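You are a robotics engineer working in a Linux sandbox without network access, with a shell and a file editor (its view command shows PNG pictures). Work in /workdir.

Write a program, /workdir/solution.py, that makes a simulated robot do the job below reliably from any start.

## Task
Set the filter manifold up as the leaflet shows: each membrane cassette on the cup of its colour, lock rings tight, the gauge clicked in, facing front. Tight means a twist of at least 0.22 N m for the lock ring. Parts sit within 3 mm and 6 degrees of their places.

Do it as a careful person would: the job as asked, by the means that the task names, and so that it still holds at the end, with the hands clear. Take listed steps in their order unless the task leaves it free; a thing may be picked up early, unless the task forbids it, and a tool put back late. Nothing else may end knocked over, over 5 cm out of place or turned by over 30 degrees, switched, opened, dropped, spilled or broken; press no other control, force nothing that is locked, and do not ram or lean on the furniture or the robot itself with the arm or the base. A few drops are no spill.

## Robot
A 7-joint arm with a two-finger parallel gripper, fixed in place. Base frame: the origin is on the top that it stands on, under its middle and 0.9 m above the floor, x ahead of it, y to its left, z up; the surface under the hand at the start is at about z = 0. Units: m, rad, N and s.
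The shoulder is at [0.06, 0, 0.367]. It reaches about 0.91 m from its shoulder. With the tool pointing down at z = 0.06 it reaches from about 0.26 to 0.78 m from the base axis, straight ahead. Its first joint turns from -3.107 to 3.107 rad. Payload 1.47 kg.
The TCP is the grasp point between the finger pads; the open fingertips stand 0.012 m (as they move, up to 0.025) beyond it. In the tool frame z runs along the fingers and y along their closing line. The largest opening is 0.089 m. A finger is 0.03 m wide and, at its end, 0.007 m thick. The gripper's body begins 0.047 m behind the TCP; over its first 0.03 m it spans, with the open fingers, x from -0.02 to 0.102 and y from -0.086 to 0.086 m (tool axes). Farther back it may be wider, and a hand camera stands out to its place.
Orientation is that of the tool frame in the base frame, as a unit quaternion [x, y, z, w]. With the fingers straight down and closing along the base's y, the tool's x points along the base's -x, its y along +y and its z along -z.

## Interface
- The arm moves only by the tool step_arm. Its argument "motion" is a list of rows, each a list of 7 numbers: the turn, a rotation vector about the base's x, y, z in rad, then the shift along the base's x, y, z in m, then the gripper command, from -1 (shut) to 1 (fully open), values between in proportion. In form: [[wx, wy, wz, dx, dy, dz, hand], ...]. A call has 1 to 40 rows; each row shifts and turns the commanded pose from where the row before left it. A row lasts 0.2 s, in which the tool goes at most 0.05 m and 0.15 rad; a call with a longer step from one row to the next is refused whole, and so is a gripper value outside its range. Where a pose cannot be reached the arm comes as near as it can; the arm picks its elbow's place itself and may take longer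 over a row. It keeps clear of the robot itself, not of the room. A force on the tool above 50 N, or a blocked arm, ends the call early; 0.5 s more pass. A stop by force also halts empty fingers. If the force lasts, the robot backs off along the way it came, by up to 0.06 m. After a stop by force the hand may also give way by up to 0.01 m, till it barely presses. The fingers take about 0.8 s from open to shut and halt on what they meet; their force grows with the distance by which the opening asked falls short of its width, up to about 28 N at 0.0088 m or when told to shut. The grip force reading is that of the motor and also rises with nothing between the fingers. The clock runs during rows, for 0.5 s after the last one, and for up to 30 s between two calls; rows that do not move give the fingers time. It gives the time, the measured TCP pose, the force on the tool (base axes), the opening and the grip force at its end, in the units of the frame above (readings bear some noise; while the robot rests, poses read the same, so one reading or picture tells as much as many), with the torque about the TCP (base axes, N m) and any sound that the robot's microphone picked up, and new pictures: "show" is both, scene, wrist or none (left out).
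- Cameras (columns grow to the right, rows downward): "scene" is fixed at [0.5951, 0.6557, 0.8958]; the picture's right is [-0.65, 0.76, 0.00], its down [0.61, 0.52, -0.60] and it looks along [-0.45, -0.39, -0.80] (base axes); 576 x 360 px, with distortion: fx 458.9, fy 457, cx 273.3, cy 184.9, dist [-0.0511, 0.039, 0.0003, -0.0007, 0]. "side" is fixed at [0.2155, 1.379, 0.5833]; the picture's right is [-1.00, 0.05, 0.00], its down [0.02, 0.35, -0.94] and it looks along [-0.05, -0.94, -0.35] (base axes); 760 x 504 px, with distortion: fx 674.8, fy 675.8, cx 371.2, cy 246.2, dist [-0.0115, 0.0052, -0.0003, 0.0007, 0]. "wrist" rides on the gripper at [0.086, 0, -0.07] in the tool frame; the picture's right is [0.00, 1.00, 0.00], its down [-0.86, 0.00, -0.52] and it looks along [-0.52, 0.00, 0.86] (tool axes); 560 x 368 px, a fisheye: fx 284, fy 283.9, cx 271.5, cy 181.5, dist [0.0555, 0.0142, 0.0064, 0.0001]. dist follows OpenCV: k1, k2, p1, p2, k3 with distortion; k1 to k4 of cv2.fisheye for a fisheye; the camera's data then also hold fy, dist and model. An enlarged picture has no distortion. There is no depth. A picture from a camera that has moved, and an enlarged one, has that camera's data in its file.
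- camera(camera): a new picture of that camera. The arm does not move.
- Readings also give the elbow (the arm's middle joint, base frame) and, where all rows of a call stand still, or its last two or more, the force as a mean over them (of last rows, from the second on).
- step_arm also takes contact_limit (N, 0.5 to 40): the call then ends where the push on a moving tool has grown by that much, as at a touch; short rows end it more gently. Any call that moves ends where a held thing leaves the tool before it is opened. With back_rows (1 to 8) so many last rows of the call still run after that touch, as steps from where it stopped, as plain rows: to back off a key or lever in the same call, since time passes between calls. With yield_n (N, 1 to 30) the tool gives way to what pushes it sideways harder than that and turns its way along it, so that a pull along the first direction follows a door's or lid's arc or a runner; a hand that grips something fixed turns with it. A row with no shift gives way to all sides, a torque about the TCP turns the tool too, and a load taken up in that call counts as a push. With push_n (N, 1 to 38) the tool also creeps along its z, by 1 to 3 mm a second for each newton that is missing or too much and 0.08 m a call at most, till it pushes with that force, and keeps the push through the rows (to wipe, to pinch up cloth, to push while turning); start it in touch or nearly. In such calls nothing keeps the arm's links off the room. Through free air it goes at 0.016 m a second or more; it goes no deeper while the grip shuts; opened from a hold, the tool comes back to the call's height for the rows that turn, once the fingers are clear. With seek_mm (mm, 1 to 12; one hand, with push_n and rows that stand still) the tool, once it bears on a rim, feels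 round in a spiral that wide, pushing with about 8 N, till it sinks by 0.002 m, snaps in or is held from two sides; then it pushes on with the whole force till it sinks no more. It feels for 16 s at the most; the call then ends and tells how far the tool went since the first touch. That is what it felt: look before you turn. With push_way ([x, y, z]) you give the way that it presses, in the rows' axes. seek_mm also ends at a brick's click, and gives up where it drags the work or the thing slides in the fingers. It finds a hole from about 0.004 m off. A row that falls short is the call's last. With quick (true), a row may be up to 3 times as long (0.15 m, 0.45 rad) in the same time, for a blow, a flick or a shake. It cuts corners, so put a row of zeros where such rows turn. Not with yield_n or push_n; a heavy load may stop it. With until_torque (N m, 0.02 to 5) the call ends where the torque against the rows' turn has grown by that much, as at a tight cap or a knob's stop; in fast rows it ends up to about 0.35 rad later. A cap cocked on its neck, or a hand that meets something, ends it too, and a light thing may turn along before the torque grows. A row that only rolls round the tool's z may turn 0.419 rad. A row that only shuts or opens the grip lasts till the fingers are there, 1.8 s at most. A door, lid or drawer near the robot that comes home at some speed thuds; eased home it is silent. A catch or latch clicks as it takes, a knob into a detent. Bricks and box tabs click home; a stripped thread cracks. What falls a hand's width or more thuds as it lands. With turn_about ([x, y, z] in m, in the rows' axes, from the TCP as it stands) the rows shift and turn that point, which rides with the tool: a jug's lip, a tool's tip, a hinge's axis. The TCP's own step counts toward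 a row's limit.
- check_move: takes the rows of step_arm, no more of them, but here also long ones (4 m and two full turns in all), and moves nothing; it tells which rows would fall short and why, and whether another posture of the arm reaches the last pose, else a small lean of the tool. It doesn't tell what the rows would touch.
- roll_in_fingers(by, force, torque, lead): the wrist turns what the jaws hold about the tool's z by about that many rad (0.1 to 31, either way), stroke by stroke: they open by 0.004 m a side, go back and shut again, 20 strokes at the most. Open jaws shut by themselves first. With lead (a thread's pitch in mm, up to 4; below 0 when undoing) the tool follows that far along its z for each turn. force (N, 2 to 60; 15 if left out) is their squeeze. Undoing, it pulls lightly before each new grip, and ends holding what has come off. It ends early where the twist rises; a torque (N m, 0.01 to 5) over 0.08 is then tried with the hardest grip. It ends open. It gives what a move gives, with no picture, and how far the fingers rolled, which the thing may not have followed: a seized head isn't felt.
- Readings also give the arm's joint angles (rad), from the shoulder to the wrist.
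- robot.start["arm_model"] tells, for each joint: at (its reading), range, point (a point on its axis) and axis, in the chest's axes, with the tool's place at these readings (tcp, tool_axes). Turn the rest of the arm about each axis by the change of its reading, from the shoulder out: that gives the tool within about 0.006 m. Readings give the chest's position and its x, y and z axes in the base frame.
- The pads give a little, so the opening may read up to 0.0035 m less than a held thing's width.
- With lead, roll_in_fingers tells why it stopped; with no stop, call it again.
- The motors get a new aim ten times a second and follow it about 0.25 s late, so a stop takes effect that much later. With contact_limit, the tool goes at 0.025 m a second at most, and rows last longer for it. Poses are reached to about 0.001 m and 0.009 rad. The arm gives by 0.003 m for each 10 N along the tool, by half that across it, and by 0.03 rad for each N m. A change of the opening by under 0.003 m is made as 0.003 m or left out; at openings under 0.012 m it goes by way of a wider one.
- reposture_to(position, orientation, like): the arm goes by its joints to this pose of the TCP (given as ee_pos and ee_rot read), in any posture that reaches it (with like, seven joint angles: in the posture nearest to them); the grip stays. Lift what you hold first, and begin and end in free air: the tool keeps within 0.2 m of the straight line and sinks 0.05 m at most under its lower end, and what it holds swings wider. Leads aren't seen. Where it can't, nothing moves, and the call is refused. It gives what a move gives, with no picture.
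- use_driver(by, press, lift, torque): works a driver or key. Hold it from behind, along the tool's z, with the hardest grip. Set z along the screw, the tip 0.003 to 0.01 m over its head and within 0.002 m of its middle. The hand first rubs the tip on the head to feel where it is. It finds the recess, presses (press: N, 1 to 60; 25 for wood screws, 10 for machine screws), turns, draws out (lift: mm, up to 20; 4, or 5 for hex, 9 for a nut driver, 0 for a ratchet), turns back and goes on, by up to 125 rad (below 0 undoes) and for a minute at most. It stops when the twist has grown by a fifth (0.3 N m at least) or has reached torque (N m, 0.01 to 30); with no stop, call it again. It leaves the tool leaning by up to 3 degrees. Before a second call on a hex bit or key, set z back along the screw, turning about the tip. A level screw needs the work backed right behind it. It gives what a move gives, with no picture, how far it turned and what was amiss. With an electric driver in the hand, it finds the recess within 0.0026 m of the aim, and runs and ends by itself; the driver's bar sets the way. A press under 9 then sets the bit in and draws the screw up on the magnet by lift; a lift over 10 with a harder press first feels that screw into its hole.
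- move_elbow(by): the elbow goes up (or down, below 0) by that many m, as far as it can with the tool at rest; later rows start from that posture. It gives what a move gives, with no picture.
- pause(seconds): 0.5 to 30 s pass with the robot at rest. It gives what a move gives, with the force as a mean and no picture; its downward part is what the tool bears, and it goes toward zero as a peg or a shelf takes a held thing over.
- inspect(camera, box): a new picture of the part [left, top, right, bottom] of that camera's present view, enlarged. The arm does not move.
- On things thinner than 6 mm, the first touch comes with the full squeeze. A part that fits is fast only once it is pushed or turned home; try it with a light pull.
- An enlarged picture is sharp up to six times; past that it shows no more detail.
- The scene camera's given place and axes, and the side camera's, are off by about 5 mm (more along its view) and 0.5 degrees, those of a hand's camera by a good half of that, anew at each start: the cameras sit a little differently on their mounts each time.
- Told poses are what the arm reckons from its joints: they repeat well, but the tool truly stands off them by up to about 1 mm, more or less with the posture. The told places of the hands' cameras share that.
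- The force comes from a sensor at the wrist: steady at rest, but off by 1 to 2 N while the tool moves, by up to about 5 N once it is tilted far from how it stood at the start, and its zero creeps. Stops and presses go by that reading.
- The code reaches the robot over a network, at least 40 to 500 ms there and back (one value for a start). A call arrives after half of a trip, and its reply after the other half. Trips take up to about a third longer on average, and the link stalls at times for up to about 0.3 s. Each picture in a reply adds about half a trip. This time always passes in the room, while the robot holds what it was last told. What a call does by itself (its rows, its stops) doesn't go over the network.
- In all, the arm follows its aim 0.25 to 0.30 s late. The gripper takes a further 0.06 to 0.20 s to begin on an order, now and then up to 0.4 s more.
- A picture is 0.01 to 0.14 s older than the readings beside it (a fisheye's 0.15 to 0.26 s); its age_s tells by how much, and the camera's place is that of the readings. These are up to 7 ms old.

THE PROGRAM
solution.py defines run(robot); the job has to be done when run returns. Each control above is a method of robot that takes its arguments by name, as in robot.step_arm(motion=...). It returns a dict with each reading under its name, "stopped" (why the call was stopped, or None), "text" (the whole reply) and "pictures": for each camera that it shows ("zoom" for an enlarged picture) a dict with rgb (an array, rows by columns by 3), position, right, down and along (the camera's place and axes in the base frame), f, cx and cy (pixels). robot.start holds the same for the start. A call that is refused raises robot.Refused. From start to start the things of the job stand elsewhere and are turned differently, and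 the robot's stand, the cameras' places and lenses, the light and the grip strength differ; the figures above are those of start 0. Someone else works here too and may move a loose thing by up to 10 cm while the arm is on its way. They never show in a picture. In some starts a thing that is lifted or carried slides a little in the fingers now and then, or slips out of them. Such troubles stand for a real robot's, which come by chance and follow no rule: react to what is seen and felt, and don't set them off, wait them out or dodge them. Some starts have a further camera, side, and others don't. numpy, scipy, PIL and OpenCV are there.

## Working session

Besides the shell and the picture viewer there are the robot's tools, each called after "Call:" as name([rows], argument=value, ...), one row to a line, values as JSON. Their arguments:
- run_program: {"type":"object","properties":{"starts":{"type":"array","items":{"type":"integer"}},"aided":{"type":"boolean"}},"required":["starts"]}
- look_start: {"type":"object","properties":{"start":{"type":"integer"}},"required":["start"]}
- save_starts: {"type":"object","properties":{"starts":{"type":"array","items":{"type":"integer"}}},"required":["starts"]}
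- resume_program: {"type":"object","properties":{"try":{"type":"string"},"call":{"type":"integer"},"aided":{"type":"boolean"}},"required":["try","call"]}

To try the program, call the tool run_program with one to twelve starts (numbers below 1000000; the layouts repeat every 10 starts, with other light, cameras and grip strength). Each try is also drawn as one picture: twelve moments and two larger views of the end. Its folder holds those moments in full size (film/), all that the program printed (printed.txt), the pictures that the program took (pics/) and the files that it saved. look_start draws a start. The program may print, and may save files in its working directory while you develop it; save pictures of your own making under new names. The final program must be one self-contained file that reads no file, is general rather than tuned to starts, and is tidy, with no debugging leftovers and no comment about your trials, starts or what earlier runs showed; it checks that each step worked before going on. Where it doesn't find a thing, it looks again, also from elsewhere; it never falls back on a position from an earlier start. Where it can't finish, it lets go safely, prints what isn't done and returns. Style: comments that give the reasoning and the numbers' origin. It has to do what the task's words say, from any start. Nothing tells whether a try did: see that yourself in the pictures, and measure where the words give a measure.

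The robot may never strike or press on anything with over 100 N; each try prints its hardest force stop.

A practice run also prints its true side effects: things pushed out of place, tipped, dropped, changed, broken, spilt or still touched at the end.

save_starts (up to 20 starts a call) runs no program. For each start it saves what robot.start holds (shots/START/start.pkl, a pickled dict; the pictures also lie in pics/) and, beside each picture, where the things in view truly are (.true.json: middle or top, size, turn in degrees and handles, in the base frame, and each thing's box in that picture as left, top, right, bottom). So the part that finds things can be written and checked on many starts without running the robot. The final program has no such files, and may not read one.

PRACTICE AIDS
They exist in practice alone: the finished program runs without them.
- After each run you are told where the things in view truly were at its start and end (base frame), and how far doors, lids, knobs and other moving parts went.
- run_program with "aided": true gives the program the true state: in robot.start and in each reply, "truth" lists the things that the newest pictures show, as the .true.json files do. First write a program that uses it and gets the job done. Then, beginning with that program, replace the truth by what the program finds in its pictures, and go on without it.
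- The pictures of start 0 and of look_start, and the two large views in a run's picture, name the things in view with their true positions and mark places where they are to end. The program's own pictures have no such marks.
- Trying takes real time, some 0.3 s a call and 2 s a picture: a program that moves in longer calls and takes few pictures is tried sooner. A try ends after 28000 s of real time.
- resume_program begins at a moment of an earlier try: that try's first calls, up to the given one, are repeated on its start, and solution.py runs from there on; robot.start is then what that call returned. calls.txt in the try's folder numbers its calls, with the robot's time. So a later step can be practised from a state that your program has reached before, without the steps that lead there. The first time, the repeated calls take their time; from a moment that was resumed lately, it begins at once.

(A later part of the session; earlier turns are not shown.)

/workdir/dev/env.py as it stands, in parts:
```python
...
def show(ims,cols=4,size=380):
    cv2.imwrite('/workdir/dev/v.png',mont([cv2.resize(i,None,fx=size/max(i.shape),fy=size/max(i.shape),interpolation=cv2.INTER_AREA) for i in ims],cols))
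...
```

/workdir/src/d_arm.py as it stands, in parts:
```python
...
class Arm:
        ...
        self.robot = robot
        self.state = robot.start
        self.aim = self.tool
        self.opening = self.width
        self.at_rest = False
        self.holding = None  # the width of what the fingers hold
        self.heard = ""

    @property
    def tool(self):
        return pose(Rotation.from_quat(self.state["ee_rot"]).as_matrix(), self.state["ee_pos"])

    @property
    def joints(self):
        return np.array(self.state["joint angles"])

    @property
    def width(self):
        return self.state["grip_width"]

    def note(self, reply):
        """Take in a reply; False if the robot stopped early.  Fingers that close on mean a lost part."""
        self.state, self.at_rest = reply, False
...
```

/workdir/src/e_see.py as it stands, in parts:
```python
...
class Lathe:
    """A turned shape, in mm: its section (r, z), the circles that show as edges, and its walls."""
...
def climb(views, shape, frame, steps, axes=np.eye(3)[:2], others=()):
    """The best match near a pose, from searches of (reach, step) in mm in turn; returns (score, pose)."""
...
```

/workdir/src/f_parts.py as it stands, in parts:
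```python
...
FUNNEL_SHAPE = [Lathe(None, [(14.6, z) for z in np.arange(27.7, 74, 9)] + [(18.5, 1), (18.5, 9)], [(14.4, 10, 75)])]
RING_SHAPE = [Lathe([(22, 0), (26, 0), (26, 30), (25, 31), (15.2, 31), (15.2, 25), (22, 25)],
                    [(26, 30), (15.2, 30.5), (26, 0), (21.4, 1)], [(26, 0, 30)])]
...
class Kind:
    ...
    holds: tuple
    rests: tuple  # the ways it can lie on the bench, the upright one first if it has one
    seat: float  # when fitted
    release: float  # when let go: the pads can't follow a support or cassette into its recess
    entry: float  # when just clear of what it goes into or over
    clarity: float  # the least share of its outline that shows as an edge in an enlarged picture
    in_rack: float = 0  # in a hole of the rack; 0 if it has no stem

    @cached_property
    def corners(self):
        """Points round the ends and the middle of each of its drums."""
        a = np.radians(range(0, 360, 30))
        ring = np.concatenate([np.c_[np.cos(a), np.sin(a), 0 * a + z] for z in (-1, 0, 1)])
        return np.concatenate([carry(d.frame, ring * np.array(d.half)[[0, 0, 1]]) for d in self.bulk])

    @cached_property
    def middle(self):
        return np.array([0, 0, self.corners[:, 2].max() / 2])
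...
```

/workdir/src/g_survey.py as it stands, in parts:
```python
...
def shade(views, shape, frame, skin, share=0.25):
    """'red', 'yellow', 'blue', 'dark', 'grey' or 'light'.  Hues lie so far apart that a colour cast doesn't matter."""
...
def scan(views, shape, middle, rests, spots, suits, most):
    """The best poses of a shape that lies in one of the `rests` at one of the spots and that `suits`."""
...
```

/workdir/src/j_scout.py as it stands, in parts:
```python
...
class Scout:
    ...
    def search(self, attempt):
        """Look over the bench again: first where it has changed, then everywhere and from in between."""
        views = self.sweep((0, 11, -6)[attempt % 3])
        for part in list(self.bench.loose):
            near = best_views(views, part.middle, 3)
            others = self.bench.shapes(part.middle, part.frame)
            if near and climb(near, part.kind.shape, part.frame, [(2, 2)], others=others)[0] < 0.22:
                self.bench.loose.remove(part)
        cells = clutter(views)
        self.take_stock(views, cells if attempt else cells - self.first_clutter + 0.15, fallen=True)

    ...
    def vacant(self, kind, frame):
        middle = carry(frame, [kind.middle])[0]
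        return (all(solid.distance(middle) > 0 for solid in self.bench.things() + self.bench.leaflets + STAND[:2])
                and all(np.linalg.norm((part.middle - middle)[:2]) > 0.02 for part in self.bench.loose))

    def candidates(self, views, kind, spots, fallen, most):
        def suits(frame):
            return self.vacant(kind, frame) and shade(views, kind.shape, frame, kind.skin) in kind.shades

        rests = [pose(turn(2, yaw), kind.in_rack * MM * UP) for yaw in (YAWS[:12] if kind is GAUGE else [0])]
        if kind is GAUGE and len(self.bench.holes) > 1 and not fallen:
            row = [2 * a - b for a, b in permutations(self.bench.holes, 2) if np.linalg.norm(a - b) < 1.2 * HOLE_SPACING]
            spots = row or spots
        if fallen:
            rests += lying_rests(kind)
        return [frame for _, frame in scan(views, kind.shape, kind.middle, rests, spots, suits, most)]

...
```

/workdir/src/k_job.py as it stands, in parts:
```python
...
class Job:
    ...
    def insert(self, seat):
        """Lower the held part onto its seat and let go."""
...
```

```bash
cd /workdir && cat dev/build.sh dev/sub.py dev/L.py dev/plan.py dev/t2.py; ls runs | tail -20
```

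```text
#!/bin/bash
# build.sh [dev] : concatenates the sources; with "dev" the logging wrapper is appended
cd /workdir; cat src/[a-y]_*.py > solution.py
if [ "$1" = dev ]; then cat dev/wrap.py >> solution.py; shift; for f in "$@"; do cat $f >> solution.py; done; fi
python -m pyflakes solution.py 2>/dev/null; python -c "import ast;ast.parse(open('/workdir/solution.py').read())"
def sub(f,a,b,n=1):
    import glob
    f=glob.glob(f'/workdir/src/{f}_*.py')[0] if len(f)==1 else f
    s=open(f).read(); assert a in s,(f,a); open(f,'w').write(s.replace(a,b) if n==0 else s.replace(a,b,n))
import json,glob,pickle,numpy as np
def things(s):
    T=[]
    for k in (s%10,s%10+10):
      for f in glob.glob(f'/workdir/shots/{k}/pics/*.true.json'):
        for t in json.load(open(f))['things']:
            if not any(u['name']==t['name'] and np.allclose(u['centre'],t['centre'],atol=.003) for u in T): T.append(t)
    return T
SURV={n:f'/workdir/runs/02{0 if n<3 else 1}_start{n if n<3 else n+10}/survey.pkl' for n in range(10)}
exec(open('/workdir/dev/env.py').read())
class FA:
    joints=np.array([0,-.3,0,2.3,0,1.1,0]); robot=None
def world(n):
    T=L.things(n); B=Bench(); V=survey(n); B.leaflets=find_leaflets(V)
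    m=[t for t in T if t['name']=='filter manifold'][0]; M=B.manifold=pose(turn(2,np.radians(m['yaw'])),[*m['centre'][:2],0])@pose(place=[.01,0,0])
    B.seats=[Seat(c,M@pose(place=[x,0,0]),[]) for c,x in (('blue',-.09),('yellow',0),('red',.09),('port',.142))]
    for k in (SUPPORT,CASSETTE,FUNNEL,RING,GAUGE):
        for t in T:
            if t['name'].endswith(k.name):
                B.loose.append(Part(k,pose(turn(2,np.radians(t['yaw'])),[*t['centre'][:2],k.in_rack*MM]),t['name'].split()[0]))
                if k.in_rack: B.holes.append(np.array([*t['centre'][:2],0]))
    E=Eye.__new__(Eye); E.bench=B; E.mount=pose(); E.lens=pickle.load(open(L.SURV[n],'rb'))[0]
    return B,Planner(FA(),E,B)
def desc(g): 
    z=g[:3,2]; return 'lean %3.0f'%np.degrees(np.arctan2(g[2,0],-z[2]))
if __name__=='__main__':
  for n in map(int,sys.argv[1:]):
    B,P=world(n); print('==',n)
    for k in (SUPPORT,CASSETTE,FUNNEL,RING,GAUGE):
        s=k.name[:4]+': '
        for seat in (B.seats[3:] if k is GAUGE else B.seats[:3]):
            part=[p for p in B.loose if p.kind is k and (k is not CASSETTE or p.shade==seat.name)][0]
            t=time.time(); r=P.transfer(part,part_stop(part),seat_stop(k,seat)); t=time.time()-t
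            if r:
                hold,g,leg=r; l2=P.leg(part,hold,g,seat_stop(k,seat)); low=carry(g,hand_balls(hold.width*MM)[hand_balls(hold.width*MM)[:,3]==0][:10,:3])[:,2].min()
                s+=f'[{desc(g)} low {low*1000:.0f} {leg.cost:.1f} {l2.cost:.1f} {t:.0f}s'
            else: s+=f'[NONE {t:.0f}s'
            B.loose.remove(part)
            if k is RING:
                t=time.time(); r=P.stroke(seat); s+=' stroke '+(f'{np.degrees(r[1]):.0f}' if r else 'NONE')+f' {time.time()-t:.0f}s'
            s+='] '; seat.stack.append(k)
        print(s,flush=True)
exec(open('/workdir/dev/env.py').read())
m=pic('028_start1',30).mount; V=[pic('028_start1',i,m) for i in range(1,15)]
W=[pic('028_start1',i,m) for i in range(112,125)]; K=FUNNEL; ims=[]
RO=[Lathe([(0,0),(18.5,0),(18.5,9),(14.4,9),(14.4,75),(0,75)],[(14.4,75),(18.5,0),(18.5,9)],[(14.4,10,75),(18.5,0,9)])]
p=np.array([.233,.261,0]); near=best_views(W,p+[0,0,.017],3)
R=sorted([climb(near,RO,shifted(r,p),[(28,4)]) for r in lying_rests(K)],key=lambda r:-r[0])
print([(round(s,2),carry(f,[K.middle])[0].round(3).tolist(),f[:3,2].round(2).tolist()) for s,f in R[:4]])
s,f=climb(W,RO,R[0][1],[(6,2)]); print(s,shade(W,K.shape,f,K.skin))
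f,q=locate(near,K,f,4,[],np.radians([-8,-4,0,4,8])); print(q,f)
for v in best_views(W,p,4):
    u=(v.project(p)*4).astype(int); im=cv2.copyMakeBorder(overlay(v,[(K.shape,f)],4,5*MM),200,200,200,200,0); ims.append(im[u[1]:u[1]+400,u[0]:u[0]+400])
show(ims)
for run in ('028_start1','028_start2','028_start5','028_start9'):
    j,S=job_from(run+'/s0*.pkl'); V=[pic(run,i,S['mount']) for i in range(1,14)]
    for v in V: v.leaflets=j.bench.leaflets
    sp=busy_spots(clutter(V)); tr=np.array([t['centre'][:2] for t in L.things(int(run[-1])) if 'funnel' in t['name']])
    for sh in (K.shape,RO):
        R=scan(V,sh,K.middle,[pose()],sp,lambda f:shade(V,K.shape,f,K.skin) in K.shades,8)
        print(run,' '.join('%.2f'%s+('(%.0f)'%e if (e:=np.linalg.norm(tr-f[:2,3],axis=1).min()*1000)<15 else 'x') for s,f in R))
020_start2
021_start13
021_start14
021_start15
021_start16
021_start17
021_start18
021_start19
022_start3
023_start3
024_start3
025_start19
026_start1
027_start1
027_start5
028_start1
028_start2
028_start5
028_start9
029_start2
```

```bash
cd /workdir && python - <<'E'
import sys; sys.path.insert(0,'dev'); from sub import sub
sub('f','''RING_SHAPE =''','''FUNNEL_SILHOUETTE = [Lathe([(0, 0), (18.5, 0), (18.5, 9), (14.4, 9), (14.4, 75), (0, 75)],
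                           [(14.4, 75), (18.5, 0), (18.5, 9)], [(14.4, 10, 75), (18.5, 0, 9)])]
RING_SHAPE =''')
sub('f','''    @cached_property
    def corners''','''    @property
    def rough(self):
        """Its shape in a wide picture, in which a funnel's lines are too fine to show."""
        return FUNNEL_SILHOUETTE if self.shape is FUNNEL_SHAPE else self.shape

    @cached_property
    def corners''')
sub('j','''            return self.vacant(kind, frame) and shade(views, kind.shape, frame, kind.skin) in kind.shades
''','''            share = 0.08 if kind is CASSETTE else 0.4  # at a rough pose the thin coloured rim is mostly missed
            return self.vacant(kind, frame) and shade(views, kind.shape, frame, kind.skin, share) in kind.shades
''')
sub('j','scan(views, kind.shape, kind.middle','scan(views, kind.rough, kind.middle')
sub('j','climb(near, part.kind.shape, part.frame','climb(near, part.kind.rough, part.frame')
E
dev/build.sh dev
```

```text
(no output)
```

Call:
run_program(starts=[20,21,22,23,24,25,26,27,28,29], aided=true)

```text
start 20: the program ran to its end; ended at 1261 s after 786 calls; force stops 0; side effects: pm funnel red is still touched; picture: runs/030_start20/film.png
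truly, at the start (base frame, m): filter manifold middle [0.26, 0.082, 0.038], turned -92.0 degrees; filter support middle [0.133, -0.146, 0.023], turned -107.0 degrees; blue membrane cassette middle [0.113, 0.269, 0.006], turned -69.0 degrees; filter funnel middle [0.233, 0.321, 0.038], turned -81.0 degrees; filter support middle [0.115, -0.203, 0.023], turned -107.0 degrees; yellow membrane cassette middle [0.088, 0.449, 0.006], turned -60.0 degrees; filter funnel middle [0.295, 0.318, 0.038], turned -108.0 degrees; filter support middle [0.098, -0.26, 0.023], turned -107.0 degrees; red membrane cassette middle [0.163, 0.292, 0.006], turned -80.0 degrees; filter funnel middle [0.164, 0.486, 0.038], turned -94.0 degrees; lock ring middle [0.227, -0.141, 0.016], turned -69.0 degrees; lock ring middle [0.326, -0.179, 0.016], turned -124.0 degrees; lock ring middle [0.233, -0.27, 0.016], turned -58.0 degrees; vacuum gauge middle [0.08, -0.318, 0.04], turned -107.0 degrees; filter manifold leaflet middle [0.506, 0.166, 0.133], turned -108.0 degrees
truly, at the end (base frame, m): filter manifold middle [0.26, 0.082, 0.038], turned -92.0 degrees; filter support middle [0.257, -0.018, 0.066], turned -50.0 degrees; blue membrane cassette middle [0.292, 0.121, 0.006], turned 153.0 degrees; filter funnel middle [0.162, -0.014, 0.017], turned -88.0 degrees; filter support middle [0.26, 0.072, 0.066], turned 13.0 degrees; yellow membrane cassette middle [0.039, 0.523, 0.013], turned 25.0 degrees; filter funnel middle [0.26, 0.162, 0.121], turned -125.0 degrees; filter support middle [0.262, 0.161, 0.066], turned -79.0 degrees; red membrane cassette middle [0.257, -0.018, 0.085], turned -126.0 degrees; filter funnel middle [0.259, 0.029, 0.15], turned -170.0 degrees; lock ring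 middle [0.227, -0.141, 0.016], turned -69.0 degrees; lock ring middle [0.326, -0.179, 0.016], turned -124.0 degrees; lock ring middle [0.233, -0.27, 0.016], turned -58.0 degrees; vacuum gauge middle [0.08, -0.318, 0.04], turned -107.0 degrees; filter manifold leaflet middle [0.506, 0.166, 0.133], turned -108.0 degrees; stem holder middle [0.107, -0.232, 0.01], turned -107.0 degrees
funnel for the blue seat: the part does not sit right
funnel for the yellow seat: the part does not sit right
funnel for the yellow seat: the part was not found
funnel for the yellow seat: the seat is not where it was
funnel for the yellow seat: the seat is not where it was
lls', 1100): raise RuntimeError('practice limit')
                                                                                    ^^^^^^^^^^^^^^^^^^^^^^^^^^^^^^^^^^^^
RuntimeError: practice limit

start 21: the program ran to its end; ended at 0 s after 2 calls; force stops 0; side effects: none; picture: runs/030_start21/film.png
truly, at the start (base frame, m): filter manifold middle [0.291, 0.098, 0.038], turned -115.0 degrees; filter support middle [0.081, -0.153, 0.023], turned -60.0 degrees; blue membrane cassette middle [0.125, 0.249, 0.006], turned -86.0 degrees; filter funnel middle [0.317, 0.324, 0.038], turned -77.0 degrees; filter support middle [0.112, -0.205, 0.023], turned -60.0 degrees; yellow membrane cassette middle [0.164, 0.363, 0.006], turned -94.0 degrees; filter funnel middle [0.243, 0.39, 0.038], turned -67.0 degrees; filter support middle [0.142, -0.256, 0.023], turned -60.0 degrees; red membrane cassette middle [0.079, 0.284, 0.006], turned -56.0 degrees; filter funnel middle [0.359, 0.493, 0.038], turned -115.0 degrees; lock ring middle [0.266, -0.159, 0.016], turned -102.0 degrees; lock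 ring middle [0.348, -0.21, 0.016], turned -67.0 degrees; lock ring middle [0.261, -0.322, 0.016], turned -107.0 degrees; vacuum gauge middle [0.173, -0.308, 0.04], turned -60.0 degrees; filter manifold leaflet middle [0.565, 0.055, 0.133], turned -102.0 degrees
truly, at the end (base frame, m): filter manifold middle [0.291, 0.098, 0.038], turned -115.0 degrees; filter support middle [0.081, -0.153, 0.023], turned -60.0 degrees; blue membrane cassette middle [0.125, 0.249, 0.006], turned -86.0 degrees; filter funnel middle [0.317, 0.324, 0.038], turned -77.0 degrees; filter support middle [0.112, -0.205, 0.023], turned -60.0 degrees; yellow membrane cassette middle [0.164, 0.363, 0.006], turned -94.0 degrees; filter funnel middle [0.243, 0.39, 0.038], turned -67.0 degrees; filter support middle [0.142, -0.256, 0.023], turned -60.0 degrees; red membrane cassette middle [0.079, 0.284, 0.006], turned -56.0 degrees; filter funnel middle [0.359, 0.493, 0.038], turned -115.0 degrees; lock ring middle [0.266, -0.159, 0.016], turned -102.0 degrees; lock ring middle [0.348, -0.21, 0.016], turned -67.0 degrees; lock ring middle [0.261, -0.322, 0.016], turned -107.0 degrees; vacuum gauge middle [0.173, -0.308, 0.04], turned -60.0 degrees; filter manifold leaflet middle [0.565, 0.055, 0.133], turned -102.0 degrees
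l
           ~~~~~~~~~~~~^^
Refused: 1.0022522522522523 is not a number from -1 to 1

start 22: the program ran to its end; ended at 0 s after 2 calls; force stops 0; side effects: none; picture: runs/030_start22/film.png
truly, at the start (base frame, m): filter manifold middle [0.472, -0.157, 0.038], turned -24.0 degrees; filter support middle [0.566, -0.394, 0.023], turned -26.0 degrees; blue membrane cassette middle [0.318, 0.112, 0.006], turned -36.0 degrees; filter funnel middle [0.355, 0.039, 0.038], turned -72.0 degrees; filter support middle [0.62, -0.42, 0.023], turned -26.0 degrees; yellow membrane cassette middle [0.201, 0.027, 0.006], turned -34.0 degrees; filter funnel middle [0.302, 0.186, 0.038], turned -53.0 degrees; filter support middle [0.673, -0.447, 0.023], turned -26.0 degrees; red membrane cassette middle [0.2, -0.067, 0.006], turned -8.0 degrees; filter funnel middle [0.195, 0.191, 0.038], turned -49.0 degrees; lock ring middle [0.728, -0.179, 0.016], turned -57.0 degrees; lock ring middle [0.691, -0.264, 0.016], turned -57.0 degrees; lock ring middle [0.837, -0.268, 0.016], turned -56.0 degrees; vacuum gauge middle [0.727, -0.473, 0.04], turned -26.0 degrees; filter manifold leaflet middle [0.63, 0.102, 0.133], turned -38.0 degrees
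truly, at the end (base frame, m): filter manifold middle [0.472, -0.157, 0.038], turned -24.0 degrees; filter support middle [0.566, -0.394, 0.023], turned -26.0 degrees; blue membrane cassette middle [0.318, 0.112, 0.006], turned -36.0 degrees; filter funnel middle [0.355, 0.039, 0.038], turned -72.0 degrees; filter support middle [0.62, -0.42, 0.023], turned -26.0 degrees; yellow membrane cassette middle [0.201, 0.027, 0.006], turned -34.0 degrees; filter funnel middle [0.302, 0.186, 0.038], turned -53.0 degrees; filter support middle [0.673, -0.447, 0.023], turned -26.0 degrees; red membrane cassette middle [0.2, -0.067, 0.006], turned -8.0 degrees; filter funnel middle [0.195, 0.191, 0.038], turned -49.0 degrees; lock ring middle [0.728, -0.179, 0.016], turned -57.0 degrees; lock ring middle [0.691, -0.264, 0.016], turned -57.0 degrees; lock ring middle [0.837, -0.268, 0.016], turned -56.0 degrees; vacuum gauge middle [0.727, -0.473, 0.04], turned -26.0 degrees; filter manifold leaflet middle [0.63, 0.102, 0.133], turned -38.0 degrees
l
           ~~~~~~~~~~~~^^
Refused: 1.0045045045045042 is not a number from -1 to 1

start 23: the program ran to its end; ended at 1045 s after 652 calls; force stops 0; side effects: none; picture: runs/030_start23/film.png
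truly, at the start (base frame, m): filter manifold middle [0.309, 0.091, 0.038], turned -85.0 degrees; filter support middle [0.175, -0.184, 0.023], turned -106.0 degrees; blue membrane cassette middle [0.148, 0.362, 0.006], turned -110.0 degrees; filter funnel middle [0.273, 0.3, 0.038], turned -94.0 degrees; filter support middle [0.158, -0.241, 0.023], turned -106.0 degrees; yellow membrane cassette middle [0.051, 0.405, 0.006], turned -100.0 degrees; filter funnel middle [0.373, 0.315, 0.038], turned -105.0 degrees; filter support middle [0.141, -0.299, 0.023], turned -106.0 degrees; red membrane cassette middle [0.171, 0.256, 0.006], turned -65.0 degrees; filter funnel middle [0.267, 0.452, 0.038], turned -69.0 degrees; lock ring middle [0.333, -0.139, 0.016], turned -94.0 degrees; lock ring middle [0.294, -0.222, 0.016], turned -102.0 degrees; lock ring middle [0.267, -0.332, 0.016], turned -61.0 degrees; vacuum gauge middle [0.124, -0.356, 0.04], turned -106.0 degrees; filter manifold leaflet middle [0.541, 0.046, 0.133], turned -76.0 degrees
truly, at the end (base frame, m): filter manifold middle [0.309, 0.091, 0.038], turned -85.0 degrees; filter support middle [0.318, -0.008, 0.066], turned -101.0 degrees; blue membrane cassette middle [0.169, 0.224, 0.006], turned -80.0 degrees; filter funnel middle [0.302, 0.171, 0.121], turned -117.0 degrees; filter support middle [0.309, 0.081, 0.066], turned -103.0 degrees; yellow membrane cassette middle [0.309, 0.081, 0.085], turned -135.0 degrees; filter funnel middle [0.397, 0.161, 0.017], turned 23.0 degrees; filter support middle [0.302, 0.172, 0.066], turned 11.0 degrees; red membrane cassette middle [0.318, -0.008, 0.085], turned -149.0 degrees; filter funnel middle [0.201, 0.034, 0.017], turned -33.0 degrees;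 lock ring middle [0.333, -0.139, 0.016], turned -94.0 degrees; lock ring middle [0.294, -0.222, 0.016], turned -102.0 degrees; lock ring middle [0.267, -0.332, 0.016], turned -61.0 degrees; vacuum gauge middle [0.124, -0.356, 0.04], turned -106.0 degrees; stem holder middle [0.149, -0.27, 0.01], turned -106.0 degrees
cassette for the blue seat: the fingers did not close on the part
cassette for the blue seat: the part is no longer where it was
funnel for the blue seat: the part does not sit right
funnel for the blue seat: the part does not sit right
lls', 1100): raise RuntimeError('practice limit')
                                                                                    ^^^^^^^^^^^^^^^^^^^^^^^^^^^^^^^^^^^^
RuntimeError: practice limit

start 24: the program ran to its end; ended at 300 s after 249 calls; force stops 0; side effects: none; picture: runs/030_start24/film.png
truly, at the start (base frame, m): filter manifold middle [0.286, 0.244, 0.038], turned -88.0 degrees; filter support middle [0.189, 0.069, 0.023], turned -94.0 degrees; blue membrane cassette middle [0.279, 0.538, 0.006], turned -94.0 degrees; filter funnel middle [0.131, 0.42, 0.038], turned -98.0 degrees; filter support middle [0.184, 0.009, 0.023], turned -94.0 degrees; yellow membrane cassette middle [0.081, 0.58, 0.006], turned -91.0 degrees; filter funnel middle [0.298, 0.456, 0.038], turned -70.0 degrees; filter support middle [0.18, -0.051, 0.023], turned -94.0 degrees; red membrane cassette middle [0.119, 0.489, 0.006], turned -97.0 degrees; filter funnel middle [0.388, 0.608, 0.038], turned -115.0 degrees; lock ring middle [0.3, 0.018, 0.016], turned -91.0 degrees; lock ring middle [0.305, -0.051, 0.016], turned -92.0 degrees; lock ring middle [0.39, -0.093, 0.016], turned -78.0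 degrees; vacuum gauge middle [0.176, -0.111, 0.04], turned -94.0 degrees; filter manifold leaflet middle [0.502, 0.203, 0.133], turned -99.0 degrees
truly, at the end (base frame, m): filter manifold middle [0.286, 0.244, 0.038], turned -88.0 degrees; filter support middle [0.189, 0.069, 0.023], turned -94.0 degrees; blue membrane cassette middle [0.279, 0.538, 0.006], turned -94.0 degrees; filter funnel middle [0.131, 0.42, 0.038], turned -98.0 degrees; filter support middle [0.184, 0.009, 0.023], turned -94.0 degrees; yellow membrane cassette middle [0.081, 0.58, 0.006], turned -91.0 degrees; filter funnel middle [0.298, 0.456, 0.038], turned -70.0 degrees; filter support middle [0.18, -0.051, 0.023], turned -94.0 degrees; red membrane cassette middle [0.119, 0.489, 0.006], turned -97.0 degrees; filter funnel middle [0.388, 0.608, 0.038], turned -115.0 degrees; lock ring middle [0.3, 0.018, 0.016], turned -91.0 degrees; lock ring middle [0.305, -0.051, 0.016], turned -92.0 degrees; lock ring middle [0.39, -0.093, 0.016], turned -78.0 degrees; vacuum gauge middle [0.176, -0.111, 0.04], turned -94.0 degrees; stem holder middle [0.182, -0.021, 0.01], turned -94.0 degrees; filter manifold leaflet middle [0.502, 0.203, 0.133], turned -99.0 degrees
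support for the blue seat: the arm found no way there
support for the blue seat: the arm found no way there
support for the blue seat: the arm found no way there
support for the blue seat: the arm found no way there
support for the blue seat: the arm found no way there
support for the blue seat: the arm found no way there
                                          ~~~~^^^^^^^^^^^^^^^
  File "solution.py", line 1802, in fit
    raise Failed(f"the {kind.name} was not fitted")
<run_path>.Failed: the support was not fitted

start 25: the program ran to its end; ended at 1456 s after 740 calls; force stops 0; side effects: none; picture: runs/030_start25/film.png
truly, at the start (base frame, m): filter manifold middle [0.313, 0.261, 0.038], turned -87.0 degrees; filter support middle [0.2, 0.154, 0.023], turned -93.0 degrees; blue membrane cassette middle [0.078, 0.515, 0.006], turned -56.0 degrees; filter funnel middle [0.267, 0.519, 0.038], turned -119.0 degrees; filter support middle [0.198, 0.094, 0.023], turned -93.0 degrees; yellow membrane cassette middle [0.122, 0.612, 0.006], turned -114.0 degrees; filter funnel middle [0.236, 0.589, 0.038], turned -51.0 degrees; filter support middle [0.195, 0.034, 0.023], turned -93.0 degrees; red membrane cassette middle [0.14, 0.44, 0.006], turned -88.0 degrees; filter funnel middle [0.297, 0.674, 0.038], turned -66.0 degrees; lock ring middle [0.359, 0.027, 0.016], turned -84.0 degrees; lock ring middle [0.312, -0.052, 0.016], turned -109.0 degrees; lock ring middle [0.184, -0.177, 0.016], turned -94.0 degrees; vacuum gauge middle [0.192, -0.026, 0.04], turned -93.0 degrees; filter manifold leaflet middle [0.551, 0.237, 0.133], turned -93.0 degrees; stem holder middle [0.196, 0.064, 0.01], turned -93.0 degrees
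truly, at the end (base frame, m): filter manifold middle [0.313, 0.261, 0.038], turned -87.0 degrees; filter support middle [0.308, 0.34, 0.066], turned 90.0 degrees; blue membrane cassette middle [0.308, 0.34, 0.084], turned -67.0 degrees; filter funnel middle [0.319, 0.161, 0.121], turned -117.0 degrees; filter support middle [0.314, 0.25, 0.066], turned -105.0 degrees; yellow membrane cassette middle [0.313, 0.251, 0.084], turned 149.0 degrees; filter funnel middle [0.313, 0.251, 0.121], turned -136.0 degrees; filter support middle [0.319, 0.16, 0.066], turned -120.0 degrees; red membrane cassette middle [0.319, 0.161, 0.084], turned 170.0 degrees; filter funnel middle [0.308, 0.341, 0.121], turned -19.0 degrees; lock ring middle [0.359, 0.027, 0.016], turned -84.0 degrees; lock ring middle [0.312, -0.052, 0.016], turned -109.0 degrees; lock ring middle [0.184, -0.177, 0.016], turned -94.0 degrees; vacuum gauge middle [0.192, -0.026, 0.04], turned -93.0 degrees
funnel for the red seat: the part does not sit right
funnel for the red seat: the part was not found
lls', 1100): raise RuntimeError('practice limit')
                                                                                    ^^^^^^^^^^^^^^^^^^^^^^^^^^^^^^^^^^^^
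RuntimeError: practice limit

start 26: the program ran to its end; ended at 882 s after 559 calls; force stops 0; side effects: pm funnel red broken; picture: runs/030_start26/film.png
truly, at the start (base frame, m): filter manifold middle [0.232, 0.087, 0.038], turned -97.0 degrees; filter support middle [0.108, -0.162, 0.023], turned -114.0 degrees; blue membrane cassette middle [0.196, 0.379, 0.006], turned -78.0 degrees; filter funnel middle [0.243, 0.307, 0.038], turned -98.0 degrees; filter support middle [0.084, -0.217, 0.023], turned -114.0 degrees; yellow membrane cassette middle [0.256, 0.434, 0.006], turned -104.0 degrees; filter funnel middle [0.361, 0.415, 0.038], turned -92.0 degrees; filter support middle [0.06, -0.272, 0.023], turned -114.0 degrees; red membrane cassette middle [0.097, 0.258, 0.006], turned -119.0 degrees; filter funnel middle [0.226, 0.501, 0.038], turned -79.0 degrees; lock ring middle [0.376, -0.169, 0.016], turned -65.0 degrees; lock ring middle [0.214, -0.18, 0.016], turned -74.0 degrees; lock ring middle [0.223, -0.315, 0.016], turned -99.0 degrees; vacuum gauge middle [0.036, -0.327, 0.04], turned -114.0 degrees; filter manifold leaflet middle [0.482, 0.125, 0.133], turned -76.0 degrees
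truly, at the end (base frame, m): filter manifold middle [0.232, 0.087, 0.038], turned -97.0 degrees; filter support middle [0.219, -0.012, 0.066], turned -2.0 degrees; blue membrane cassette middle [0.25, 0.094, 0.006], turned 135.0 degrees; filter funnel middle [0.244, 0.167, 0.121], turned -92.0 degrees; filter support middle [0.231, 0.077, 0.066], turned -2.0 degrees; yellow membrane cassette middle [0.231, 0.077, 0.085], turned -36.0 degrees; filter funnel middle [0.353, 0.132, 0.017], turned 37.0 degrees; filter support middle [0.242, 0.167, 0.066], turned 50.0 degrees; red membrane cassette middle [0.219, -0.012, 0.085], turned -111.0 degrees; filter funnel middle [-5.432, 24.295, -60.93], turned 19.0 degrees; lock ring middle [0.376, -0.169, 0.016], turned -65.0 degrees; lock ring middle [0.214, -0.18, 0.016], turned -74.0 degrees; lock ring middle [0.223, -0.315, 0.016], turned -99.0 degrees; vacuum gauge middle [0.036, -0.327, 0.04], turned -113.0 degrees; filter manifold leaflet middle [0.482, 0.125, 0.133], turned -76.0 degrees
funnel for the blue seat: the part does not sit right
funnel for the blue seat: the part does not sit right
funnel for the blue seat: the part does not sit right
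funnel for the blue seat: the fingers did not close on the part
funnel for the blue seat: the fingers did not close on the part
funnel for the blue seat: the fingers did not close on the part
                                           ~~~~^^^^^^^^^^^^^^^
  File "solution.py", line 1802, in fit
    raise Failed(f"the {kind.name} was not fitted")
<run_path>.Failed: the funnel was not fitted

start 27: the program ran to its end; ended at 1 s after 2 calls; force stops 0; side effects: none; picture: runs/030_start27/film.png
truly, at the start (base frame, m): filter manifold middle [0.312, -0.05, 0.038], turned -87.0 degrees; filter support middle [0.123, -0.185, 0.023], turned -88.0 degrees; blue membrane cassette middle [0.121, 0.26, 0.006], turned -122.0 degrees; filter funnel middle [0.292, 0.157, 0.038], turned -104.0 degrees; filter support middle [0.126, -0.245, 0.023], turned -88.0 degrees; yellow membrane cassette middle [0.115, 0.352, 0.006], turned -114.0 degrees; filter funnel middle [0.241, 0.289, 0.038], turned -73.0 degrees; filter support middle [0.128, -0.305, 0.023], turned -88.0 degrees; red membrane cassette middle [0.207, 0.152, 0.006], turned -63.0 degrees; filter funnel middle [0.349, 0.302, 0.038], turned -54.0 degrees; lock ring middle [0.207, -0.198, 0.016], turned -88.0 degrees; lock ring middle [0.315, -0.332, 0.016], turned -122.0 degrees; lock ring middle [0.372, -0.451, 0.016], turned -84.0 degrees; vacuum gauge middle [0.131, -0.365, 0.04], turned -88.0 degrees; ball pot middle [0.207, 0.532, 0.018], turned -82.0 degrees; lock nut middle [0.31, 0.58, 0.011], turned -90.0 degrees
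truly, at the end (base frame, m): filter manifold middle [0.312, -0.05, 0.038], turned -87.0 degrees; filter support middle [0.123, -0.185, 0.023], turned -88.0 degrees; blue membrane cassette middle [0.121, 0.26, 0.006], turned -122.0 degrees; filter funnel middle [0.292, 0.157, 0.038], turned -104.0 degrees; filter support middle [0.126, -0.245, 0.023], turned -88.0 degrees; yellow membrane cassette middle [0.115, 0.352, 0.006], turned -114.0 degrees; filter funnel middle [0.241, 0.289, 0.038], turned -73.0 degrees; filter support middle [0.128, -0.305, 0.023], turned -88.0 degrees; red membrane cassette middle [0.207, 0.152, 0.006], turned -63.0 degrees; filter funnel middle [0.349, 0.302, 0.038], turned -54.0 degrees; lock ring middle [0.207, -0.198, 0.016], turned -88.0 degrees; lock ring middle [0.315, -0.332, 0.016], turned -122.0 degrees; lock ring middle [0.372, -0.451, 0.016], turned -84.0 degrees; vacuum gauge middle [0.131, -0.365, 0.04], turned -88.0 degrees; ball pot middle [0.207, 0.532, 0.018], turned -82.0 degrees; lock nut middle [0.31, 0.58, 0.011], turned -90.0 degrees
l
           ~~~~~~~~~~~~^^
Refused: 1.0022522522522523 is not a number from -1 to 1

start 28: the program ran to its end; ended at 913 s after 537 calls; force stops 0; side effects: pm funnel blue is still touched; picture: runs/030_start28/film.png
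truly, at the start (base frame, m): filter manifold middle [0.224, -0.21, 0.038], turned -109.0 degrees; filter support middle [0.148, -0.435, 0.023], turned -75.0 degrees; blue membrane cassette middle [0.173, 0.053, 0.006], turned -54.0 degrees; filter funnel middle [0.369, 0.007, 0.038], turned -103.0 degrees; filter support middle [0.164, -0.493, 0.023], turned -75.0 degrees; yellow membrane cassette middle [0.31, 0.105, 0.006], turned -52.0 degrees; filter funnel middle [0.236, 0.089, 0.038], turned -91.0 degrees; filter support middle [0.18, -0.55, 0.023], turned -75.0 degrees; red membrane cassette middle [0.292, 0.028, 0.006], turned -90.0 degrees; filter funnel middle [0.384, 0.166, 0.038], turned -105.0 degrees; lock ring middle [0.383, -0.433, 0.016], turned -79.0 degrees; lock ring middle [0.298, -0.509, 0.016], turned -113.0 degrees; lock ring middle [0.369, -0.654, 0.016], turned -101.0 degrees; vacuum gauge middle [0.196, -0.608, 0.04], turned -75.0 degrees; lock nut middle [0.31, 0.38, 0.011], turned -90.0 degrees; filter manifold leaflet middle [0.569, -0.326, 0.133], turned -102.0 degrees
truly, at the end (base frame, m): filter manifold middle [0.224, -0.21, 0.038], turned -109.0 degrees; filter support middle [0.192, -0.304, 0.066], turned -75.0 degrees; blue membrane cassette middle [0.249, -0.133, 0.085], turned -93.0 degrees; filter funnel middle [0.258, -0.139, 0.175], turned -138.0 degrees; filter support middle [0.221, -0.219, 0.066], turned -90.0 degrees; yellow membrane cassette middle [0.222, -0.219, 0.085], turned 168.0 degrees; filter funnel middle [0.236, 0.089, 0.038], turned -91.0 degrees; filter support middle [0.25, -0.133, 0.066], turned -34.0 degrees; red membrane cassette middle [0.192, -0.304, 0.085], turned 99.0 degrees; filter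 funnel middle [0.484, -0.125, 0.016], turned -172.0 degrees; lock ring middle [0.383, -0.433, 0.016], turned -79.0 degrees; lock ring middle [0.298, -0.509, 0.016], turned -113.0 degrees; lock ring middle [0.369, -0.654, 0.016], turned -101.0 degrees; vacuum gauge middle [0.196, -0.607, 0.04], turned -74.0 degrees; filter manifold leaflet middle [0.569, -0.326, 0.133], turned -102.0 degrees; stem holder middle [0.172, -0.521, 0.01], turned -74.0 degrees
funnel for the blue seat: the part does not sit right
funnel for the blue seat: the part would not go onto its seat
funnel for the blue seat: the part would not go onto its seat
funnel for the blue seat: the part would not go onto its seat
funnel for the blue seat: the part would not go onto its seat
funnel for the blue seat: the part would not go onto its seat
                                           ~~~~^^^^^^^^^^^^^^^
  File "solution.py", line 1802, in fit
    raise Failed(f"the {kind.name} was not fitted")
<run_path>.Failed: the funnel was not fitted

start 29: the program ran to its end; ended at 0 s after 2 calls; force stops 0; side effects: none; picture: runs/030_start29/film.png
truly, at the start (base frame, m): filter manifold middle [0.216, 0.286, 0.038], turned -109.0 degrees; filter support middle [0.169, 0.018, 0.023], turned -87.0 degrees; blue membrane cassette middle [0.238, 0.593, 0.006], turned -102.0 degrees; filter funnel middle [0.388, 0.511, 0.038], turned -109.0 degrees; filter support middle [0.172, -0.042, 0.023], turned -87.0 degrees; yellow membrane cassette middle [0.089, 0.51, 0.006], turned -58.0 degrees; filter funnel middle [0.355, 0.608, 0.038], turned -115.0 degrees; filter support middle [0.176, -0.102, 0.023], turned -87.0 degrees; red membrane cassette middle [0.198, 0.533, 0.006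], turned -104.0 degrees; filter funnel middle [0.303, 0.543, 0.038], turned -57.0 degrees; lock ring middle [0.344, 0.027, 0.016], turned -81.0 degrees; lock ring middle [0.422, 0.012, 0.016], turned -109.0 degrees; lock ring middle [0.274, -0.168, 0.016], turned -121.0 degrees; vacuum gauge middle [0.179, -0.162, 0.04], turned -87.0 degrees; filter manifold leaflet middle [0.586, 0.287, 0.133], turned -102.0 degrees
truly, at the end (base frame, m): filter manifold middle [0.216, 0.286, 0.038], turned -109.0 degrees; filter support middle [0.169, 0.018, 0.023], turned -87.0 degrees; blue membrane cassette middle [0.238, 0.593, 0.006], turned -102.0 degrees; filter funnel middle [0.388, 0.511, 0.038], turned -109.0 degrees; filter support middle [0.172, -0.042, 0.023], turned -87.0 degrees; yellow membrane cassette middle [0.089, 0.51, 0.006], turned -58.0 degrees; filter funnel middle [0.355, 0.608, 0.038], turned -115.0 degrees; filter support middle [0.176, -0.102, 0.023], turned -87.0 degrees; red membrane cassette middle [0.198, 0.533, 0.006], turned -104.0 degrees; filter funnel middle [0.303, 0.543, 0.038], turned -57.0 degrees; lock ring middle [0.344, 0.027, 0.016], turned -81.0 degrees; lock ring middle [0.422, 0.012, 0.016], turned -109.0 degrees; lock ring middle [0.274, -0.168, 0.016], turned -121.0 degrees; vacuum gauge middle [0.179, -0.162, 0.04], turned -87.0 degrees; filter manifold leaflet middle [0.586, 0.287, 0.133], turned -102.0 degrees
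l
           ~~~~~~~~~~~~^^
Refused: 1.0022522522522523 is not a number from -1 to 1
```

```bash
cd /workdir; sed -n '/=== fit cassette blue/,/=== fit cassette yellow/p;/=== fit funnel blue/,+32p' runs/030_start26/log.txt | cut -c1-190
```

```text
[289 467s] === fit cassette blue
[289 467s] transfer cassette lean 15 cost 0.2 (1s)
[294 475s]    fit measure_part/locate [66] q 0.98 at [196.8 378.4  -0.2] tilt 0.1 cassette err [ 0.8 -0.6 -0.7] truetilt 0
[297 481s] go_in short 0.1 F [-0.1, 0.2, -0.1] miss [-0.4  0.3] (0s)
[298 482s] squeeze w 0.0243 F [-0.1, 0.3, -0.2] (0s)
[302 487s]    fit measure_grasp/locate_held [67] q 0.78 at [202.9 385.4  89.7] tilt 0.3 cassette err [-0.1 -0.6  0.2] truetilt 0
[302 487s]    fit measure_grasp/locate_held [67] q 0.52 at [201.8 384.7  87.4] tilt 7.8 cassette err [-1.7 -1.9 -2.2] truetilt 0
[306 493s]    fit measure_grasp/locate_held [68] q 0.82 at [252.8 175.7 140.7] tilt 0.3 cassette err [-0.1 -0.3  0.2] truetilt 0
[306 493s]    fit measure_grasp/locate_held [68] q 0.84 at [251.1 174.4 139.5] tilt 1.6 cassette err [-1.8 -1.5 -1. ] truetilt 0
[307 493s]    fit bring/measure_seat [69] q 0.70 at [242.3 166.6   0.2] tilt 0.0 
[310 499s] go_in short 0.8 F [-0.5, -0.6, 3.2] miss [0.1 1. ] (0s)
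[315 506s]    fit g/sits [70] q 0.96 at [242.6 166.5  78.8] tilt 0.4 cassette err [ 0.6 -0.6 -0.7] truetilt 0
[315 506s] sits cassette blue True (0s)
[315 506s] === fit cassette yellow
[381 598s] === fit funnel blue
[381 598s] transfer funnel lean 15 cost 0.3 (4s)
[388 612s]    fit measure_part/locate [81] q 0.50 at [228.7 501.8   0. ] tilt 0.4 funnel err [ 2.4  0.7 -0.5] truetilt 0
[388 612s] transfer funnel lean 0 cost 0.1 (1s)
[392 617s]    fit measure_part/locate [82] q 0.50 at [227.2 501.5   0.1] tilt 0.4 funnel err [ 1.5  0.6 -0.4] truetilt 0
[395 623s] go_in short 0.5 F [-0.2, 0.1, 0.3] miss [-0.   0.1] (0s)
[396 624s] squeeze w 0.0289 F [-0.4, 0.2, 0.2] (0s)
[400 629s]    fit measure_grasp/locate_held [83] q 0.35 at [227.5 500.7  74.1] tilt 1.4 funnel err [1.2 1.1 0.6] truetilt 0
[400 629s]    fit measure_grasp/locate_held [83] q 0.46 at [226.4 499.7  71.4] tilt 0.4 funnel err [-0.3 -0.4 -2.1] truetilt 0
[405 636s]    fit measure_grasp/locate_held [84] q 0.33 at [242.2 167.4 145.6] tilt 0.6 funnel err [-0.5 -0.7 -1.9] truetilt 0
[405 636s]    fit measure_grasp/locate_held [84] q 0.38 at [243.4 167.9 146.7] tilt 0.3 funnel err [ 0.6 -0.2 -0.8] truetilt 0
[406 636s]    fit bring/measure_seat [85] q 0.58 at [242.3 166.8   0.2] tilt 0.0 
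[409 643s] go_in short 0.1 F [-0.7, -0.3, -0.2] miss [ 0.4 -0.3] (0s)
[414 648s]    fit g/sits [86] q 0.45 at [242.3 166.7  81.2] tilt 0.8 funnel err [-1.2 -0.4 -2.3] truetilt 0
[414 648s] sits funnel blue False (0s)
[414 648s] PRINT funnel for the blue seat: the part does not sit right
[414 648s] transfer funnel lean 0 cost 0.2 (2s)
[419 656s]    fit measure_part/locate [87] q 0.51 at [361.8 415.1  -0.1] tilt 0.5 funnel err [ 1.1  0.2 -0.6] truetilt 0
[422 663s] go_in short 0.2 F [-0.1, -0.4, 0.2] miss [ 0.5 -0.2] (0s)
[423 664s] squeeze w 0.0289 F [-0.2, 0.0, 0.4] (0s)
[427 668s]    fit measure_grasp/locate_held [88] q 0.35 at [362.6 414.5  75.5] tilt 1.4 funnel err [ 1.5 -0.4 -0. ] truetilt 0
[427 668s]    fit measure_grasp/locate_held [88] q 0.47 at [361.2 413.8  72.7] tilt 0.5 funnel err [-0.5 -1.4 -2.8] truetilt 0
[431 674s]    fit measure_grasp/locate_held [89] q 0.35 at [242.6 166.9 144.9] tilt 0.1 funnel err [-0.4 -1.2 -2.6] truetilt 1
[431 674s]    fit measure_grasp/locate_held [89] q 0.36 at [242.2 166.7 144.8] tilt 0.3 funnel err [-0.6 -1.3 -2.7] truetilt 1
[432 674s]    fit bring/measure_seat [90] q 0.53 at [242.1 166.7   0.2] tilt 0.0 
[434 678s]    step_arm stop: None heard crash F [-0.2, -0.4, -0.4] z 0.1477
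[435 680s] go_in short 0.6 F [-0.4, -0.4, -0.5] miss [0.  0.2] (0s)
[440 686s]    fit g/sits [91] q 0.28 at [242.2 166.7  86.8] tilt 1.0 funnel err [-2.1 -1.2  3.3] truetilt 0
[440 686s] sits funnel blue False (0s)
[440 686s] PRINT funnel for the blue seat: the part does not sit right
[440 686s] transfer funnel lean 0 cost 0.1 (1s)
[444 692s]    fit measure_part/locate [92] q 0.58 at [243.5 306.7  -0.3] tilt 0.8 funnel err [ 1.  -0.2 -0.8] truetilt 0
[447 697s] go_in short -0.2 F [-0.2, -0.7, 0.3] miss [-0.1  0.2] (0s)
```

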